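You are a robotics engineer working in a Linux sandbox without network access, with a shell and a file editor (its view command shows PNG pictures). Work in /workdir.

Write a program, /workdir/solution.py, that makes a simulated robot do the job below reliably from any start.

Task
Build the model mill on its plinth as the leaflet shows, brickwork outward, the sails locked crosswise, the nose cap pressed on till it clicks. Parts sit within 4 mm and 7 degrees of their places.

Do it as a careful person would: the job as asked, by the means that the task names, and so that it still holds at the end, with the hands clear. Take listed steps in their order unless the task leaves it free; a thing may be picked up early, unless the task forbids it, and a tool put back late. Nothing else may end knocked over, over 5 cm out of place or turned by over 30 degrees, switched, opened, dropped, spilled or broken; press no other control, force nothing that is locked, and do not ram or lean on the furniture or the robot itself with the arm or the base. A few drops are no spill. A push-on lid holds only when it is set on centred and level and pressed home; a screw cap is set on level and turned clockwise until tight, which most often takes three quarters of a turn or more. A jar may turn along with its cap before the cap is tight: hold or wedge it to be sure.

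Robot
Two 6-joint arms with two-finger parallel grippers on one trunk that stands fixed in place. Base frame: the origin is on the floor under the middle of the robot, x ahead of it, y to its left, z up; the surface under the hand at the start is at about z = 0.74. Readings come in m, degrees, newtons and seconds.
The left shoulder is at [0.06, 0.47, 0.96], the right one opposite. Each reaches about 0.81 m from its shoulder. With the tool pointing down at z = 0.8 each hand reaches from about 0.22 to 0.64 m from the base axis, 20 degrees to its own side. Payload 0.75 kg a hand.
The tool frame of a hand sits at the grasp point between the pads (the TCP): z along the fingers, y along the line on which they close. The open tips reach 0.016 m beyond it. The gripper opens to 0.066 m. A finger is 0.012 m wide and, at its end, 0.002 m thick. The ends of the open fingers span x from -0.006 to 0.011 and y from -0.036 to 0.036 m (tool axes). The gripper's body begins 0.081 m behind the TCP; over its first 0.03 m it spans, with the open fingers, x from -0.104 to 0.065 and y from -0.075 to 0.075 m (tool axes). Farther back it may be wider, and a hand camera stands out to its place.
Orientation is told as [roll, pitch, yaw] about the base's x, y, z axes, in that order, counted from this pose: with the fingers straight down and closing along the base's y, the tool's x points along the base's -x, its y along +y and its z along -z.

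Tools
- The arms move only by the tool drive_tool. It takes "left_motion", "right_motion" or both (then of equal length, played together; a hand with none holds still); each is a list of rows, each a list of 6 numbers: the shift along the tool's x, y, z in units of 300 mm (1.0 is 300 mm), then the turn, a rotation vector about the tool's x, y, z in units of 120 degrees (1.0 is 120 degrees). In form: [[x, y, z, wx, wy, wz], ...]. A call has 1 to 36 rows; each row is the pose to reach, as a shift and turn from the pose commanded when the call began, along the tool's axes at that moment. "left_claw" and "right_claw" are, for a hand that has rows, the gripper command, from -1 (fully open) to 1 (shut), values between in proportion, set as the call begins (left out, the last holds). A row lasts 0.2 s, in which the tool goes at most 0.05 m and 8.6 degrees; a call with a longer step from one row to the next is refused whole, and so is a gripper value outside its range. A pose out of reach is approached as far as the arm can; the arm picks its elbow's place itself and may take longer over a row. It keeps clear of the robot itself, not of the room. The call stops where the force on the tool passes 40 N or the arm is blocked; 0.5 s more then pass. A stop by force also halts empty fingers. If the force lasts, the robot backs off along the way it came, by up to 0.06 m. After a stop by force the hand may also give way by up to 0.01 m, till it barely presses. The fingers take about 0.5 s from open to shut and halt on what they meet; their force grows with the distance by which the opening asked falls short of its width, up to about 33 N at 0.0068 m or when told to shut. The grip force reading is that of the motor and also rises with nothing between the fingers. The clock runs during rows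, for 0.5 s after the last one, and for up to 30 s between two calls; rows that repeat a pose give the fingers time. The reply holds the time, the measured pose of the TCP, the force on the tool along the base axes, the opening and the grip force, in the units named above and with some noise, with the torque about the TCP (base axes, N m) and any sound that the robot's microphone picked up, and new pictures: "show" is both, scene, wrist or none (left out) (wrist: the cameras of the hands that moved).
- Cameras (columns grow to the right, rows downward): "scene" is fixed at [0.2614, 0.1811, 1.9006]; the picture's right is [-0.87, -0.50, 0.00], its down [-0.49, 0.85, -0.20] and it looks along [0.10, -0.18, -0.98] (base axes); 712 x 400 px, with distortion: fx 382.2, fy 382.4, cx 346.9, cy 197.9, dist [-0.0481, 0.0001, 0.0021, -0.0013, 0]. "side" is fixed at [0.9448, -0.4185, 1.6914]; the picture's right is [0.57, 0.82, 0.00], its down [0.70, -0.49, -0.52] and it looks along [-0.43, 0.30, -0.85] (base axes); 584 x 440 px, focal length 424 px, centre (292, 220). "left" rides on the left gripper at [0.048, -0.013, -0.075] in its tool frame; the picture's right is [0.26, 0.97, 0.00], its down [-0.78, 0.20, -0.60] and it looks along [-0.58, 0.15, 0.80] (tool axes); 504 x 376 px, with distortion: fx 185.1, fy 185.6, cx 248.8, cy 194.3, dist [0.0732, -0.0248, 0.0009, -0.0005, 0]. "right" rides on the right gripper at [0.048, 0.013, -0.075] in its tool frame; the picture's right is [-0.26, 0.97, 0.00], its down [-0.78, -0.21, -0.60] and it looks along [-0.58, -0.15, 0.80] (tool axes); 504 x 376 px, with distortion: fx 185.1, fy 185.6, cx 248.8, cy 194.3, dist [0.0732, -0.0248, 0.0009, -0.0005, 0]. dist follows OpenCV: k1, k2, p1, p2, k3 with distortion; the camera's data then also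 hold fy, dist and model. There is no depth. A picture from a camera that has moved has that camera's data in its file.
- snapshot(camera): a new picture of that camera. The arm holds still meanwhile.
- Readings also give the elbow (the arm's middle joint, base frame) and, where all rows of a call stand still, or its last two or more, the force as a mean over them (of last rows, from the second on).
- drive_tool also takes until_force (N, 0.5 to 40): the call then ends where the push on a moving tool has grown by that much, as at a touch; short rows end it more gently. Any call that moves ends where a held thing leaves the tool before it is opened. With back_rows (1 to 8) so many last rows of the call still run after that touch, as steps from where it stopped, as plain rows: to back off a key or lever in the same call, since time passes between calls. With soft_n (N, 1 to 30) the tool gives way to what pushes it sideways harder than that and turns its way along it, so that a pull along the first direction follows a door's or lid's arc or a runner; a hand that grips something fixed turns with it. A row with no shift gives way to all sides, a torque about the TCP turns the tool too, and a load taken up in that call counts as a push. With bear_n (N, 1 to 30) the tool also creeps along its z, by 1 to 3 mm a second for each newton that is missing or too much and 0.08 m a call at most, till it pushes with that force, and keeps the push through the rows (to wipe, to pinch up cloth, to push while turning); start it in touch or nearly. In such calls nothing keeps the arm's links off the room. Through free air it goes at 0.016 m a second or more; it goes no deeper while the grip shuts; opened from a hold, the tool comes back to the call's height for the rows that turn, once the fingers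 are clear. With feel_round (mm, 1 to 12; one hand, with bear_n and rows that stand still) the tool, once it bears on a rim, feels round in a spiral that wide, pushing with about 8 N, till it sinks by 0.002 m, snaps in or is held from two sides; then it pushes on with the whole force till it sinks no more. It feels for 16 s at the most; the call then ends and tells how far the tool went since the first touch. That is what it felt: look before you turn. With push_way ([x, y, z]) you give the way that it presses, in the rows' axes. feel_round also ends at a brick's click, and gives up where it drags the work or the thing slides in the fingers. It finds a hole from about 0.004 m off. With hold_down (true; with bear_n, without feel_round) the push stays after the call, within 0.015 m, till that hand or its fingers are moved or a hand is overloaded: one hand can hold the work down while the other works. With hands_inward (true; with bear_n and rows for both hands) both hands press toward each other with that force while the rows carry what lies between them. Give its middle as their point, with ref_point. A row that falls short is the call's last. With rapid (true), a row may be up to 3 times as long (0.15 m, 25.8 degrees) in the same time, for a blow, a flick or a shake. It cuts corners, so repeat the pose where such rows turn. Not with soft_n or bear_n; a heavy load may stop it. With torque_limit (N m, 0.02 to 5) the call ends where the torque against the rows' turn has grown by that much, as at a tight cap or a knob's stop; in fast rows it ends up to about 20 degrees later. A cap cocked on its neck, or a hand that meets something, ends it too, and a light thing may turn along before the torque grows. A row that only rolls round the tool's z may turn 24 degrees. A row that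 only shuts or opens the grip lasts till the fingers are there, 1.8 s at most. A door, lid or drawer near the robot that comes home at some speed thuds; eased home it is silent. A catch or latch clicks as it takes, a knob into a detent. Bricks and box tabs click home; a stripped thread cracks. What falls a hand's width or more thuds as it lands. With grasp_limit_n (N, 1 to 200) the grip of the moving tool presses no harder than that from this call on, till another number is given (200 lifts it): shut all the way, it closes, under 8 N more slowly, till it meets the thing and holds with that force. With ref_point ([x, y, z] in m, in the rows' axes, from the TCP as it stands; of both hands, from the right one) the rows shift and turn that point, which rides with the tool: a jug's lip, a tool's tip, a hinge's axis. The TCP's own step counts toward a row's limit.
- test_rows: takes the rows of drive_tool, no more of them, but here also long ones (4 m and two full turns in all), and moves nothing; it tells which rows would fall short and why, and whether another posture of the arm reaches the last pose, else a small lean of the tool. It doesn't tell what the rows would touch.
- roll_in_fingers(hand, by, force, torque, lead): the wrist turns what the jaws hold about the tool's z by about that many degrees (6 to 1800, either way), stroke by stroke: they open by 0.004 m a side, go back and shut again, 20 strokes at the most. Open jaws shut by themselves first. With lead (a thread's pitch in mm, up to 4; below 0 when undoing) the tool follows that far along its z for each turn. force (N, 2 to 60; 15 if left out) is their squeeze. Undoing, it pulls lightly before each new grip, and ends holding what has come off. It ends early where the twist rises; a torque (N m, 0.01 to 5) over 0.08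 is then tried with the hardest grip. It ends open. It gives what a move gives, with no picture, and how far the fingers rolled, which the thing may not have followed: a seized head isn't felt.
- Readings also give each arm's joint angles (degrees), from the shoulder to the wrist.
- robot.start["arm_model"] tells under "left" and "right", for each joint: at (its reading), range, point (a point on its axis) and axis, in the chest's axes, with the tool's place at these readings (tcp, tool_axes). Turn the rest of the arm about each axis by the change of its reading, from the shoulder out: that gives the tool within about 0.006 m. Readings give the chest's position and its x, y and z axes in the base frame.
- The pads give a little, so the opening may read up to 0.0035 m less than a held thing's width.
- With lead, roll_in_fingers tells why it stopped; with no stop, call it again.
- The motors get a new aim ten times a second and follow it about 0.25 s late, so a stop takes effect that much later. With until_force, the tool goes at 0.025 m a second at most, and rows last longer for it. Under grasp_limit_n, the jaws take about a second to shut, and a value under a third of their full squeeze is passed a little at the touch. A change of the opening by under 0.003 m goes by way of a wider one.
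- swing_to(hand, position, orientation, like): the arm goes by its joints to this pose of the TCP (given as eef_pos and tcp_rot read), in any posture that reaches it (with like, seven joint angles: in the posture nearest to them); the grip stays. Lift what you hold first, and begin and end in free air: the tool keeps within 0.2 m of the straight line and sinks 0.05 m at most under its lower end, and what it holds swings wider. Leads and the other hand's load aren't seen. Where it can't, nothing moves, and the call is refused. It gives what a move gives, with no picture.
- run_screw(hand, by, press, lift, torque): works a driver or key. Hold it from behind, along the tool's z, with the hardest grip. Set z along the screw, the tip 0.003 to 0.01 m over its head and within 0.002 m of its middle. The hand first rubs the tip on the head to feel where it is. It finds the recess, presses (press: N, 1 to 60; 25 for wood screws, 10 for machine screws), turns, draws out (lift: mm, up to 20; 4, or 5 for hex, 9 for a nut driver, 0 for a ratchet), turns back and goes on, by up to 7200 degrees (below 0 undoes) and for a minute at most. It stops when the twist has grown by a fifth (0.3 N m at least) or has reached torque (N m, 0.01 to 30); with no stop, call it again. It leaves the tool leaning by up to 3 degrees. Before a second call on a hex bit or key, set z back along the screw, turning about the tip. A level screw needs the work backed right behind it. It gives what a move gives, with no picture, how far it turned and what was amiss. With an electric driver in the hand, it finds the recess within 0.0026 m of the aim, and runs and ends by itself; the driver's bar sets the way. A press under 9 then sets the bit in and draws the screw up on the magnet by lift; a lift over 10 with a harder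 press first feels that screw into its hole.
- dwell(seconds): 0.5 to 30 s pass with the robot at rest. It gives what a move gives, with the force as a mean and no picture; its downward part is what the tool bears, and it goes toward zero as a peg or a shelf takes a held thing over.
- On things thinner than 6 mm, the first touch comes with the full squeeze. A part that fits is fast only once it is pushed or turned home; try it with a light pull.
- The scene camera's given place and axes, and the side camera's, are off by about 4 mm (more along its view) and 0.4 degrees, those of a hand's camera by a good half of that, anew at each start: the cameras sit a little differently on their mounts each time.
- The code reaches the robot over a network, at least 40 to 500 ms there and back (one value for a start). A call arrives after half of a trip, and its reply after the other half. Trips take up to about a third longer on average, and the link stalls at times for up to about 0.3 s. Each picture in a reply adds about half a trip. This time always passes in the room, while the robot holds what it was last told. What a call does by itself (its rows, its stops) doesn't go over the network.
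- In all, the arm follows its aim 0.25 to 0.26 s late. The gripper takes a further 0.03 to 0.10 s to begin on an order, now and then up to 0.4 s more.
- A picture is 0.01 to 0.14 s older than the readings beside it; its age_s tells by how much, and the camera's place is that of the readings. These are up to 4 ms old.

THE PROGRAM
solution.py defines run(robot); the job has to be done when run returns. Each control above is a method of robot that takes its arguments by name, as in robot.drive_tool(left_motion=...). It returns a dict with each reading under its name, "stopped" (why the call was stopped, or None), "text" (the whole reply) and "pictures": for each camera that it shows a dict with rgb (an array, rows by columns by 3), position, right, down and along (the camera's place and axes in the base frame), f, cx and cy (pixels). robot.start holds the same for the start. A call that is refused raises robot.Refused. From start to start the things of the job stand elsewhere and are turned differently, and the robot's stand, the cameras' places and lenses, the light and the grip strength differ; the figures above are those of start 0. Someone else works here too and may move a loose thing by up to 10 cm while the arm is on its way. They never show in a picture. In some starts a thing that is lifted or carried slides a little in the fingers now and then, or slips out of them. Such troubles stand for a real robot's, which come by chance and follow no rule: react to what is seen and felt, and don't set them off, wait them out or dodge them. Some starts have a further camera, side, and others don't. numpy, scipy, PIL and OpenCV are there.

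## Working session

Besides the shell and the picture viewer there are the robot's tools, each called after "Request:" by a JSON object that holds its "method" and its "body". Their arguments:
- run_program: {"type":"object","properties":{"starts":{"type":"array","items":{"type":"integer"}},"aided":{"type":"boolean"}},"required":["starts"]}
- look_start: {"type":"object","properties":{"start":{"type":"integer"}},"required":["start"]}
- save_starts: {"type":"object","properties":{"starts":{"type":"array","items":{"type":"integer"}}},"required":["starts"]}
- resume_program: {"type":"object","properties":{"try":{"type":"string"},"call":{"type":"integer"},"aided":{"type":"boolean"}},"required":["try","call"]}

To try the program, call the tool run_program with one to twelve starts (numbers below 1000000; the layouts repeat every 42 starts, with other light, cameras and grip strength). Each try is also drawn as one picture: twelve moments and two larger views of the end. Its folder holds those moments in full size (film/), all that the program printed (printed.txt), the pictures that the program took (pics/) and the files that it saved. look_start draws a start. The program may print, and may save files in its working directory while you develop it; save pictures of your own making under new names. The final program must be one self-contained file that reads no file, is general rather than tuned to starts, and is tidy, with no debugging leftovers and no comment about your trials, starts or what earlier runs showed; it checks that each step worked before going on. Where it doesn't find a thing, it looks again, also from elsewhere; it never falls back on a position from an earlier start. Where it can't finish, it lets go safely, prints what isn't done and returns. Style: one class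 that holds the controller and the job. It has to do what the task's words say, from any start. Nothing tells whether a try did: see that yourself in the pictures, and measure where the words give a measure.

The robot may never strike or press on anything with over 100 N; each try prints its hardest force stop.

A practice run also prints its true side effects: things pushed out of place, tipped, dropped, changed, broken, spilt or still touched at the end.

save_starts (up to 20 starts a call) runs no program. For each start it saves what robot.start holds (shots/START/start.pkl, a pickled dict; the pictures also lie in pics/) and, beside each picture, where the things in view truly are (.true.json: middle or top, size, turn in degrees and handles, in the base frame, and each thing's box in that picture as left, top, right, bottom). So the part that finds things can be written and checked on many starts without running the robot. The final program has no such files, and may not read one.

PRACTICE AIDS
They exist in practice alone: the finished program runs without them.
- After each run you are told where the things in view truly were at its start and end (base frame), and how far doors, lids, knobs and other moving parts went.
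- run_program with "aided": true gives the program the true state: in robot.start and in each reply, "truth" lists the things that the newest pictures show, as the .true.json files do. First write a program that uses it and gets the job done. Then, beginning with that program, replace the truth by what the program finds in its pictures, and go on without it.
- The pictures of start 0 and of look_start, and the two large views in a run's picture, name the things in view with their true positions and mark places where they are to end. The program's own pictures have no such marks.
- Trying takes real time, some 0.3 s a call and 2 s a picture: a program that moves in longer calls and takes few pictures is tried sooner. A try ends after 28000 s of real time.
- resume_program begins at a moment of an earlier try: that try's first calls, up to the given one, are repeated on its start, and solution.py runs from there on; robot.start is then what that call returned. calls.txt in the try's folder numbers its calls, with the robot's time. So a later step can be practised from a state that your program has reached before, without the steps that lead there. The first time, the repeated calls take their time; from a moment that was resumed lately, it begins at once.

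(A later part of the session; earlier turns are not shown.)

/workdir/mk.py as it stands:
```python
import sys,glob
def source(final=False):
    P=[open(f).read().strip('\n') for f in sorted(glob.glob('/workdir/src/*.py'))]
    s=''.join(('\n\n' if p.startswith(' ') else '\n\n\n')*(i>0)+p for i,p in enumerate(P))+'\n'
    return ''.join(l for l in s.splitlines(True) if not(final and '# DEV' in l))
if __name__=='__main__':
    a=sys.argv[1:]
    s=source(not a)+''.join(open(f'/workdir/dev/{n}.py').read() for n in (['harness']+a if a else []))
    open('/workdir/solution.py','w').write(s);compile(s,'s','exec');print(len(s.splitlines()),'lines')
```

```bash
cd /workdir && cat src/e_estimate.py
```

```text
# ---------------------------------------------------------------- the controller and the job

SURE, DOUBTFUL = 0.5, 0.3  # shares of a thing's edges that a picture has to bear out
HOVER = 15 * MM  # how far before its first gate a part is brought
THROUGH = 3.5 * MM  # how far past a gate a part has to be seen
SLACKS = spread(0.05, 0.05), spread(2, 5), spread(6, 15)  # how far a thing may have strayed since it was last seen
SLACKS_IN_PLACE = SLACKS[0], spread(2, 2)  # the same for a part of the mill
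SLIDING = np.array([1, 0.15, 1, 0.2, 1, 0.2])  # how freely a held thing shifts along, and turns about, the tool's axes
THREADED = np.array([0.1, 0.1, 1, 0.3, 0.3, 1])  # the same for a thing on the shaft, in its own axes


class Trouble(Exception):
    """A step did not work."""


class MillBuilder:
    """Keeps one joint estimate of the arms, cameras and parts, and builds the mill step by step."""

    def __init__(self, robot):
        self.robot = robot
        self.random = np.random.default_rng(0)
        self.unknowns, self.covariance = [], np.zeros((0, 0))
        self.fingers = [fixture(*finger_outline(side)) for side in (1, -1)]
        self.cameras = [self.new_camera(name, camera_pose(picture), spread(8, 0.5))
                        for name, picture in robot.start["pictures"].items() if name not in ("left", "right")]
        self.arms = [self.new_arm("left", 1), self.new_arm("right", -1)]
        self.steps = [Record(name=name, model=model, base=base, seat=seat, holders=holders)
                      for name, model, base, seat, holders in kit()]
        self.mat, self.plinth = self.new_thing("mat", mat_model()), self.new_thing("plinth", plinth_model())
        self.leaflet, self.jaws = self.new_thing("leaflet", leaflet_model()), self.new_thing("jaws", jaws_model())
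        self.parts = [self.new_thing(step.name, step.model, step.holders) for step in self.steps]
        for step, thing in zip(self.steps, self.parts):
            thing.moves_left = 4 * (step.base != "plinth" and len(step.holders) < 4)
        self.built = {"plinth": self.plinth}
        self.room, self.failures, self.clicked = [], 0, False
        self.note(robot.start)

    # ------------------------------------------------------------ the estimate

    def unknown(self, value, deviations, **more):
        """Adds six numbers to the estimate: a vector, or the twist of a pose."""
        count = len(self.covariance)
        self.covariance = np.pad(self.covariance, (0, 6))
        self.covariance[count:, count:] = np.diag(np.square(deviations))
        self.unknowns.append(Record(value=value, rows=slice(count, count + 6), **more))
        return self.unknowns[-1]

    def new_camera(self, name, frame, deviations, holder=None):
        return self.unknown(frame, deviations, name=name, holder=holder, mat_colour=np.array([84.0, 90.0, 92.0]))

    def new_thing(self, name, model, holders=()):
        return self.unknown(np.eye(4), spread(0, 0), name=name, model=model, holders=holders, holder=None,
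                            known=False, doubts=0, false_spots=[], base=None, freedom=1)

    def new_arm(self, name, side):
        shoulder = np.array([0.06, 0.47 * side, 0.96])
        arm = Record(name=name, side=side, shoulder=shoulder, joints=np.zeros(6), bias=np.zeros(6),
                     load=None, width=0.0, wear=0, lost_aim=True, way_back=None,
                     commanded=self.read_pose(name, self.robot.start), home=np.array([-25 * side, -27, 122, 0, 75, 0]) * DEG,
                     base=self.unknown(pose(shoulder), spread((10, 10, 6), 0.6)),
                     offsets=self.unknown(np.zeros(6), JOINT_ERRORS),
                     flex=self.unknown(np.zeros(6), np.array([0, 0.1, 0.15, 0.5, 0.5, 0]) * DEG),
                     play=self.unknown(np.zeros(6), PLAY))
        lens = inverse(arm.commanded) @ camera_pose(self.robot.start["pictures"][name])
        arm.camera = self.new_camera(name, lens, spread((1.4, 1.4, 2.8), 0.3), arm)
        return arm

    @staticmethod
    def read_pose(name, reply):
        turn = Rotation.from_euler("xyz", reply[f"{name}_tcp_rot"], degrees=True).as_matrix()
        return pose(reply[f"{name}_eef_pos"], turn @ POINTING_DOWN)

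    def note(self, reply):
        self.clicked |= bool(re.search("heard.*(snap|click)", reply["text"]))
        for arm in self.arms:
            arm.gap = reply[f"{arm.name}_finger_gap"]
            self.note_pose(arm, self.read_pose(arm.name, reply))

    def note_pose(self, arm, reading):
        """Takes a new reading; the play in the joints changes the more, the farther they have turned."""
        joints = joints_for(arm.shoulder, reading)
        keep = 0.98 * np.exp(-np.abs(joints - arm.joints).max() / (10 * DEG))
        arm.reading, arm.joints, arm.torques = reading, joints, weight_torques(joint_frames(arm.shoulder, joints))
        arm.play.value = arm.play.value * keep
        self.covariance[arm.play.rows] *= keep
        self.covariance[:, arm.play.rows] *= keep
        self.loosen(arm.play, PLAY * np.sqrt(1 - keep ** 2))
        self.loosen(arm.offsets, np.array([0.02, 0.02, 0.03, 0.06, 0.06, 0.08]) * DEG * (1 - keep))
        self.loosen(arm.base, spread(0.2, 0.01) * (1 - keep))
        self.update_tool(arm)

    def update_tool(self, arm):
        arm.error = arm.offsets.value + arm.flex.value * arm.torques
        frames = joint_frames(0, arm.joints + arm.error)
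        arm.tool = nudged(arm.base.value @ frames[-1], arm.play.value)
        arm.rates = np.zeros((6, len(self.covariance)))
        arm.rates[:, arm.offsets.rows] = tool_rates(frames)
        arm.rates[:, arm.flex.rows] = tool_rates(frames) * arm.torques
        arm.rates[:, arm.base.rows] = adjoint(inverse(frames[-1]))
        arm.rates[:, arm.play.rows] = np.eye(6)

    @staticmethod
    def where(item):
        return item.holder.tool @ item.value if item.holder else item.value

    def middle(self, thing):
        return carry(self.where(thing), thing.model.centre)

    def rates(self, item):
        """The item's twist in the room for a change of each estimated number."""
        rates = adjoint(inverse(item.value)) @ item.holder.rates if item.holder else np.zeros((6, len(self.covariance)))
        rates[:, item.rows] += np.eye(6)
        return rates

    def loosen(self, item, deviations):
        """Admits that the item may have changed by so much."""
        self.covariance[item.rows, item.rows] += np.diag(np.square(deviations))

    @staticmethod
    def straying(thing, slack):
        """Six twists by which a thing may have strayed about its middle, or slid in the fingers."""
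        if thing.holder:
            return adjoint(inverse(thing.value) @ pose(PINCH)) * slack * SLIDING
        return adjoint(pose(thing.model.centre)) * slack * thing.freedom

    def sway(self, items, frame, twists):
        """Admits that the items may have moved as one, by twists in the axes of the frame."""
        factor = np.zeros((len(self.covariance), 6))
        for item in items:
            factor[item.rows] = adjoint(inverse(item.value) @ frame) @ twists
        self.covariance += factor @ factor.T

    def with_riders(self, thing):
        return [thing] + [rider for part in self.parts if part.base is thing for rider in self.with_riders(part)]

    def unsettle(self, thing, slack):
        self.sway(self.with_riders(thing), thing.value, self.straying(thing, slack))

    def unsettle_mat(self, millimetres):
        """The mat anchors the estimate, so if it was dragged, it is the robot and the cameras that moved."""
        twists = np.diag(spread(X + Y, 0.15 * Z)) * millimetres
        self.sway([arm.base for arm in self.arms] + self.cameras, self.mat.value, twists)

    def redefine(self, thing, value, rates):
        thing.value = value
        self.covariance[thing.rows] = rates @ self.covariance
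        self.covariance[:, thing.rows] = self.covariance @ rates.T

    def put(self, thing, frame, deviations):
        """Starts the estimate of a thing afresh."""
        thing.holder, thing.known, thing.doubts, thing.freedom = None, True, 0, 1
        self.redefine(thing, frame, 0 * self.rates(thing))
        self.unsettle(thing, deviations)

    def hand_to(self, thing, arm):
        """From now on the thing goes with that hand, or with none."""
        frame, rates = self.where(thing), self.rates(thing)
        if arm:
            frame = inverse(arm.tool) @ frame
            rates -= adjoint(inverse(frame)) @ arm.rates
            arm.load, arm.wear = thing, 0
        if thing.holder:
            thing.holder.load = None
        thing.holder = arm
        self.redefine(thing, frame, rates)

    def things(self):
        return [thing for thing in (self.plinth, self.mat, self.leaflet, *self.parts) if thing.known]

    def other(self, arm):
        return self.arms[arm is self.arms[0]]

    # ------------------------------------------------------------ looking

    def snapshot(self, camera):
        view = view_of(self.robot.snapshot(camera=camera.name)["pictures"][camera.name], camera.mat_colour)
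        view.camera, view.pose, view.scores = camera, self.where(camera), {}
        view.reading = camera.holder and camera.holder.reading
        back = inverse(view.pose)
        view.fingers = [(finger, back @ arm.tool @ pose(Y * side * arm.gap / 2))
                        for arm in self.arms for finger, side in zip(self.fingers, (1, -1))]
        balls = np.vstack([self.body(arm) for arm in self.arms if arm is not camera.holder])
        view.arms = np.c_[carry(back, balls[:, :3]), balls[:, 3] - 4 * MM][balls[:, 3] > 30 * MM]
        if self.mat.known:
            spots = carry(back @ self.mat.value, np.c_[self.random.uniform(-MAT_HALF, MAT_HALF, (300, 2)), np.zeros(300)])
            spots = spots[in_sight(view, spots, self.blockers(view, self.mat))]
            if len(spots) > 40:
                view.mat_colour = camera.mat_colour = np.median(look_up(view, view.rgb, project(view, spots)), 0)
        return view

    def blockers(self, view, but):
        back = inverse(view.pose)
        return [(thing.model, back @ self.where(thing)) for thing in self.things() if thing is not but]

    def sight(self, view, frame, thing):
        """The view, the pose in its camera's axes, and the things that may stand in the way."""
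        frame, blockers = inverse(view.pose) @ frame, self.blockers(view, thing)
        centre = carry(frame, thing.model.centre)
        others = np.array([carry(at, other.centre) for other, at in blockers]).reshape(-1, 3)
        aside = np.linalg.norm(others - np.outer(np.clip(others @ centre / (centre @ centre), 0, 1), centre), axis=1)
        return view, frame, [pair for pair, gap in zip(blockers, aside) if gap < pair[0].radius + 1.3 * thing.model.radius]

    def track(self, view, thing, slacks=SLACKS[:1], needed=SURE):
        """Corrects the estimate by what the picture shows of one thing, if it bears the thing out.
        The farther the thing would have to have leapt, the better the match has to be."""
        sight = self.sight(view, self.where(thing), thing)
        rates = self.rates(thing) - adjoint(inverse(sight[1])) @ self.rates(view.camera)
        sizes, eye = thing.model.high - thing.model.low, unit(inverse(sight[1])[:3, 3] - thing.model.centre)
        edge_on = sizes.min() < 0.15 * sizes.max() and abs(eye[sizes.argmin()]) < 0.3
        best = None
        for slack in slacks:
            strays = self.straying(thing, slack)
            expected = rates @ self.covariance @ rates.T + strays @ strays.T
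            fit = align(thing.model, [sight], expected, self.random)
            leap = np.linalg.norm(carry(fit.move, thing.model.corners) - thing.model.corners, axis=1).max()
            if not best or fit.score > best.score + 0.06 + min(leap, 5 * slack[0], 18 * MM) / (100 * MM):
                best = Record(**vars(fit), slack=slack, expected=expected)
            if best.score > SURE + 0.25 * (not edge_on) or best.length < 50:
                break
        if best.score > needed:
            self.unsettle(thing, best.slack * (thing is not self.mat))
            prior = np.linalg.inv(best.expected)
            gain = self.covariance @ rates.T @ prior
            change = gain @ twist_between(np.eye(4), best.move)
            self.covariance -= gain @ (best.expected - np.linalg.inv(prior + best.information)) @ gain.T
            self.covariance = (self.covariance + self.covariance.T) / 2
            for item in self.unknowns:
                item.value = (nudged if item.value.ndim == 2 else np.add)(item.value, change[item.rows])
            for arm in self.arms:
                self.update_tool(arm)
            view.pose = self.where(view.camera)
        return best

    def look(self, camera, *focus):
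        return self.study(self.snapshot(camera), *focus)

    def study(self, view, *focus, most=6):
        """Tracks the things in focus, and the largest of the others; if none of them match, the arm is doubted."""
        def prominence(thing):
            skin = carry(inverse(view.pose) @ self.where(thing), thing.model.skin)
            nearness = np.mean(in_picture(view, project(view, skin)) / np.linalg.norm(skin, axis=1))
            return thing.model.radius * view.focal[0] * nearness

        sizes = {thing: prominence(thing) for thing in self.things()
                 if thing not in (self.leaflet, *focus) and not thing.holder}
        others = [thing for thing in sizes if sizes[thing] > 3]
        others.sort(key=lambda thing: -sizes[thing] * (1 + 9 * (thing is self.plinth)))
        for thing in others[:most] + list(focus):
            slacks = SLACKS_IN_PLACE if thing in self.built.values() and thing.freedom is not THREADED else SLACKS
            if thing.holder and (thing.holder is not view.camera.holder or thing.holder.width < THIN):
                slacks = slacks[:2]
            fit = self.track(view, thing, slacks if thing in focus else slacks[:1])
            if fit.score > SURE:
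                thing.doubts = 0
            elif fit.score < DOUBTFUL and fit.length > 50:
                thing.doubts += 1
            if fit.length > 30:
                view.scores[thing] = fit.score
        if view.camera.holder and len(view.scores) > 1 and max(view.scores.values()) < SURE:
            self.loosen(view.camera.holder.base, spread(2, 0.2))
            self.loosen(view.camera.holder.offsets, JOINT_ERRORS / 4)
        return view

    def study_again(self, views, *focus):
        """Goes over earlier pictures with what has become known since."""
        for view in views:
            arm = view.camera.holder
            if arm:
                reading = arm.reading
                self.note_pose(arm, view.reading)
            view.pose = self.where(view.camera)
            self.study(view, *focus, most=0 if focus else 9)
            if arm:
                self.note_pose(arm, reading)

    def calibrate_camera(self, arm):
        """Finds how the camera sits on the hand from the open fingers in its picture."""
        view = self.snapshot(arm.camera)
        view.fingers = []
        self.put(self.jaws, np.eye(4), spread(0, 0))
        self.jaws.holder = arm
        self.unsettle(self.jaws, spread(0.15, 0.5) / SLIDING)
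        return self.track(view, self.jaws, needed=DOUBTFUL).score > DOUBTFUL
```

```bash
cd /workdir && cat tmp/fs.py; cat src/i_handling.py
```

```text
import sys,glob,re;sys.path.insert(0,'dev')
from off import *
for d in sorted(glob.glob('runs/02[68]_start*')):
    b=MillBuilder(Replay(d,0));load_state(b,sorted(glob.glob(d+'/state*.pkl'))[-1])
    print(d[5:],len(b.built)-1,[(short(s),mmdeg(b.misfit(s,b.built[s.name]))) for s in b.steps if s.name in b.built and not b.sits(s,b.built[s.name])],[(n,t.doubts) for n,t in b.built.items() if t.doubts>2])
    # ------------------------------------------------------------ handling

    def relabel(self, thing, likeness):
        """Takes a like-looking turn of the thing for its pose."""
        self.redefine(thing, thing.value @ likeness, adjoint(inverse(likeness)) @ self.rates(thing))

    def relabel_for(self, step, thing):
        """Takes the like-looking turn that is nearest to the step's seat."""
        seat, frame = self.seat(step), self.where(thing)
        self.relabel(thing, min(thing.model.likenesses, key=lambda likeness: apart(seat, frame @ likeness)[1]))

    def make_room(self, arm, tools):
        """Sends the other arm home if it is near where this one is to work; gives the balls of that space."""
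        other = self.other(arm)
        space = self.arm_balls(arm, self.postures(arm, np.array(tools)), WIDEST, self.load_balls(arm)).reshape(-1, 4)
        if not least_gap(self.body(other), space) > 20 * MM:
            self.go_home(other)
        return space

    def inspect(self, thing):
        """Looks at a loose part from two sides and works out anew how it lies; its holders and seats are the likeliest."""
        spot, views, seen_from = self.middle(thing), [], np.zeros(3)
        distances = np.array([0.06, 0.1, 0.15]) + thing.model.radius
        painted = thing.value[:3, :3] @ thing.model.patches[0][0][1] if thing.model.patches else np.zeros(3)

        def dislike(ways):
            return 8 * (ways[:, 2] - 0.75) ** 2 + 6 * (ways @ seen_from) ** 2 - 2 * np.abs(ways @ painted)

        for arm in sorted(self.arms * 2, key=lambda arm: np.linalg.norm(arm.shoulder - spot)):
            if len(views) < 2 and self.face(arm, spot, distances, dislike):
                views.append(self.look(arm.camera))
                seen_from = unit(views[-1].pose[:3, 3] - spot)
        if views:
            homes = [self.mat.value @ holder for holder in thing.holders] + [self.seat(step) for step in self.open_steps(thing)]
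            homes = [home for home in homes if np.linalg.norm(carry(home, thing.model.centre) - spot) < 20 * MM]
            at_home = [self.judge(thing, home, spread(1, 1.5), views) for home in homes]
            choices = [(score + 0.1, frame) for score, frame in at_home]
            choices += [self.judge(thing, thing.value, spread(2, 4), views), self.identify(thing, spot, views)]
            score, frame = max(choices, key=lambda choice: choice[0])
            self.inspected = score, views, thing.value  # DEV
            rejections = sum(np.linalg.norm(spot - old) < 15 * MM for old in thing.false_spots)
            if score < SURE + 0.05 - 0.06 * min(rejections + 2 * self.threaded(thing), 2):
                thing.known = False
                thing.false_spots.append(spot)
                raise Trouble(f"the {thing.name} is not where it was seen")
            self.put(thing, frame, spread(1.5, 2))
            self.study_again(views, thing)

    def locate(self, thing):
        """Makes sure where a loose part is and how it lies; if it is not where it was seen, it is searched for."""
        for _ in range(3):
            if not thing.known:
                self.search(thing)
            with contextlib.suppress(Trouble):
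                return self.inspect(thing)
        raise Trouble(f"the {thing.name} was not found")

    def close_on(self, arm, thing, tool, width, squeeze=FULL_SQUEEZE):
        """Brings the open hand to a pose on a thing, guided by its camera, and shuts it."""
        def goal(back):
            return self.where(thing) @ tool @ pose(-Z * back)

        arm.width = width
        if not thing.holder and thing not in self.built.values():
            self.make_room(arm, [goal(0), goal(STANDOFF)])
        self.set_gap(arm, opening(width))
        self.travel(arm, self.postures(arm, goal(STANDOFF)))
        arm.way_back, planned = arm.tool, goal(0)
        for back, within in ((STANDOFF / 2, 2 * MM), (0, 2 * MM), (0, 1.2 * MM)):
            score = self.look(arm.camera, thing).scores.get(thing, 1)
            if back and score < (DOUBTFUL if thing.holder else SURE - 0.05) or apart(planned, goal(0))[0] > 8 * MM:
                thing.doubts += 1
                raise Trouble(f"the {thing.name} is not where the hand is")
            self.settle(arm, goal(back), within)
        self.set_gap(arm, 0, grasp_limit_n=squeeze)
        self.gripped = arm.gap  # DEV
        if not max(width - 5 * MM, EMPTY_GAP) < arm.gap < width + 8 * MM:
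            thing.doubts += 1
            raise Trouble(f"the fingers missed the {thing.name}")

    def take(self, arm, thing, grasp):
        """Takes a thing from where it lies, or from the other hand."""
        tool, width, slant = grasp
        giver, way_out = thing.holder, self.way_out(thing)
        may_jam = slant and width < THIN and self.in_holder(thing)
        self.close_on(arm, thing, tool, width, 5 + 2 * self.failures if may_jam else FULL_SQUEEZE)
        self.hand_to(thing, arm)
        arm.way_back = None
        if giver:
            self.let_go(giver)
        else:
            self.draw_out(arm, way_out, may_jam)
        if may_jam:
            self.set_gap(arm, 0, grasp_limit_n=FULL_SQUEEZE)
        self.take_stock(arm, slant)

    def draw_out(self, arm, way, may_jam):
        """Frees the held thing. If it does not follow a light pull, it is worked loose, or failing that let go."""
        start, thing = arm.tool, arm.load
        for vigour in (0, 0.7, 1, 1)[bool(may_jam):] if self.in_holder(thing) else ():
            lengths = np.linspace((arm.tool - start)[2, 3] + MM, 14 * MM, 3 + int(24 * vigour))
            self.rub(arm, np.array([shifted(start, Z * length) for length in lengths]), Z, vigour, pull=2.5 * Z * vigour)
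            self.say("  drawn", vigour, (arm.tool - start)[:3, 3] / MM)  # DEV
            if (arm.tool - start)[2, 3] > 11.5 * MM:
                break
        else:
            if self.in_holder(thing):
                self.let_go(arm)
                raise Trouble(f"the {thing.name} sticks in its holder")
        self.glide(arm, shifted(start, way), 6 * MM)
        self.unsettle_mat(0.7)

    def take_stock(self, arm, slant):
        """Finds how the thing sits in the fingers, which centre it and may have turned it square."""
        thing, view = arm.load, self.snapshot(arm.camera)
        self.unsettle(thing, spread(1.2, (2 + abs(slant) / DEG / 4, 3, 2)) / SLIDING)
        if slant:
            pivot = pose(PINCH - Z * arm.width * abs(np.sin(slant)) / 2)
            guesses = [pivot @ pose(turn=X * slant * share) @ inverse(pivot) @ thing.value for share in (0, 0.5, 1)]
            thing.value = max(guesses, key=lambda guess: self.judge(thing, arm.tool @ guess, spread(2, 4), [view])[0])
        self.study(view, thing)

    def check_grip(self, thing, own, side):
        """If the picture from its own hand or that from the side does not bear out how a part is held, that is worked
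        out anew from both: it may sit askew, or have swung round in the fingers."""
        def best_of(guesses, views, slack):
            strays = self.straying(thing, slack)
            fits = [align(thing.model, [self.sight(view, thing.holder.tool @ guess, thing) for view in views],
                          strays @ strays.T, self.random) for guess in guesses]
            return max(((fit.score, guess @ fit.move) for fit, guess in zip(fits, guesses)), key=lambda choice: choice[0])

        if min(own.scores.get(thing, 1), side.scores.get(thing, 1)) < SURE + 0.1:
            own.pose = self.where(own.camera)
            _, guess = best_of([swung(turn) @ thing.value for turn in range(-40, 41, 8)], [side], spread(3, 4))
            _, guess = best_of([guess @ place(x) for x in range(-24, 25, 6)], [side], spread(3, 4))
            score, value = best_of([guess, thing.value] * 3, [own, side], spread(1.5, 3) / SLIDING)
            self.checked = score, best_of([thing.value], [own, side], spread(0.5, 1))[0], value  # DEV
            leap = np.linalg.norm(carry(value - thing.value, thing.model.corners), axis=1).max()
            if score > max(best_of([thing.value], [own, side], spread(0.5, 1))[0], SURE - 0.1) + 0.02 + leap / (400 * MM):
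                self.redefine(thing, value, 0 * self.rates(thing))
                self.unsettle(thing, spread(0.7, 1.5) / SLIDING)
                for view in (side, own):
                    view.pose = self.where(view.camera)
                    view.scores[thing] = self.track(view, thing, needed=DOUBTFUL).score

    def let_go(self, arm):
        """Eases off, opens the fingers and draws the hand back."""
        self.follow(arm, [arm.joints])
        if arm.load:
            self.hand_to(arm.load, None)
        arm.way_back = arm.tool @ pose(-Z * STANDOFF)
        self.back_off(arm)

    def back_off(self, arm):
        """Goes back the way the hand came, as far as that is within reach."""
        if not arm.load:
            self.set_gap(arm, opening(arm.width))
        twist, arm.way_back = twist_between(arm.tool, arm.way_back), None
        postures = self.postures(arm, np.array([nudged(arm.tool, twist * share) for share in np.linspace(0, 1, 6)[1:]]))
        self.follow(arm, [*postures[np.isfinite(postures).all(1)]] or [arm.joints])

    def look_on(self, arm, point, dislike, size, space=None):
        """Turns the camera of a free hand on what the other hand holds, or is about to seat."""
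        self.set_gap(arm, WIDEST)
        return self.face(arm, point, np.array([0.07, 0.1, 0.15]) + min(size, 50 * MM), dislike, space)

    @staticmethod
    def off_broadside(thing, ways):
        """The cost of looking at a held thing from these directions rather than at its broad side."""
        return 8 * (ways[:, 2] - 0.4) ** 2 - 4 * np.abs(ways @ thing.holder.tool[:3, 1])

    def change_grasp(self, thing, frame, taking):
        """Hands the thing over at the given pose, or else lays it down there."""
        arm, other = thing.holder, self.other(thing.holder)
        goal = frame @ inverse(thing.value)
        self.go_home(other)
        self.travel(arm, self.postures(arm, goal if taking else shifted(goal, Z * LIFT)))
        view = self.look(arm.camera, thing)
        if taking:
            if self.look_on(other, self.middle(thing), lambda ways: self.off_broadside(thing, ways), thing.model.radius):
                self.unsettle(thing, SLACKS[1])
                self.check_grip(thing, view, self.look(other.camera, thing))
            self.take(other, thing, taking)
        else:
            arm.way_back = arm.tool
            self.glide(arm, frame @ inverse(thing.value), 6 * MM)
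            self.let_go(arm)
            self.put(thing, come_to_rest(thing.model, frame, lambda points: self.ground(points, thing)), spread(3, 5))

    def in_holder(self, thing):
        spots = [carry(self.mat.value @ holder, thing.model.centre) for holder in thing.holders]
        return any(np.linalg.norm(spot - self.middle(thing)) < 5 * MM for spot in spots)

    def loose_parts(self, step):
        return [thing for thing in self.parts if thing.model is step.model and thing not in self.built.values()]

    def pick_up(self, step, parking=False):
        """Takes up one of the parts that suit the step, a stray one first."""
        things = self.loose_parts(step)
        for thing in things:
            if thing.doubts or not (thing.known and self.in_holder(thing)):
                self.locate(thing)
        strays = [thing for thing in things if not self.in_holder(thing)]
        _, thing, arm, grasp = self.choose_pick(step, strays or things, parking)
        if not thing:
            raise Trouble(f"no grasp was found for the {step.name}")
        self.take(arm, thing, grasp)
        return thing

    def fetch(self, step):
        """Gets the step's part into a hand that can seat it; a grasp with which that has failed counts for less."""
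        for _ in range(8):
            thing = self.arms[0].load or self.arms[1].load or self.pick_up(step)
            arm = thing.holder
            if self.threaded(thing):
                self.relabel_for(step, thing)
                return thing
            costs = self.seating_costs(arm, step, thing, inverse(thing.value)[None], arm.width) + 4 * arm.wear
            change = self.choose_change(step, thing) if costs.min() > PASSING + 2 else (np.inf,)
            if change[0] + 1 < costs.min():
                self.change_grasp(thing, *change[1:])
            elif np.isfinite(costs.min()):
                self.relabel(thing, inverse(step.model.likenesses[costs.argmin()]))
                return thing
            else:
                break
        raise Trouble(f"the {step.name} cannot be seated as it is held")

    def park(self, thing):
        """Lays a held part down where it can be had when its turn comes."""
        step = self.steps[self.parts.index(thing)]
        with self.with_mill_before(step):
            _, frame, _ = self.choose_change(step, thing, parking=True)
        if frame is None:
            raise Trouble(f"there is no room for the {thing.name}")
        self.change_grasp(thing, frame, None)

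    def look_ahead(self, step):
        """Checks on the loose parts that are lost or in doubt, and moves those that the mill would hem in."""
        for arm in self.arms:
            if arm.load and arm.load.model is step.model:
                return
            if arm.load:
                self.park(arm.load)
        for later, thing in zip(self.steps, self.parts):
            if thing not in self.built.values() and (thing.doubts > 2 if thing.known else thing.moves_left):
                thing.moves_left -= not thing.known
                self.locate(thing)
            if thing.known and thing.moves_left and self.steps.index(later) > self.steps.index(step):
                at_first, at_its_turn = self.taking_costs(later, thing)
                if at_its_turn < max(6, at_first + 4):
                    thing.moves_left = 0
                elif np.isinf(at_first) or self.choose_pick(later, [thing], parking=True)[1]:
                    thing.moves_left -= 1
                    self.park(self.pick_up(later, parking=True))
```

```bash
cd /workdir && python3 mk.py devcls exp_full && python3 -c "import solution" && df -h . | tail -1
```

```text
2572 lines
/dev/vda        252G   22G   61G  27% /
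```

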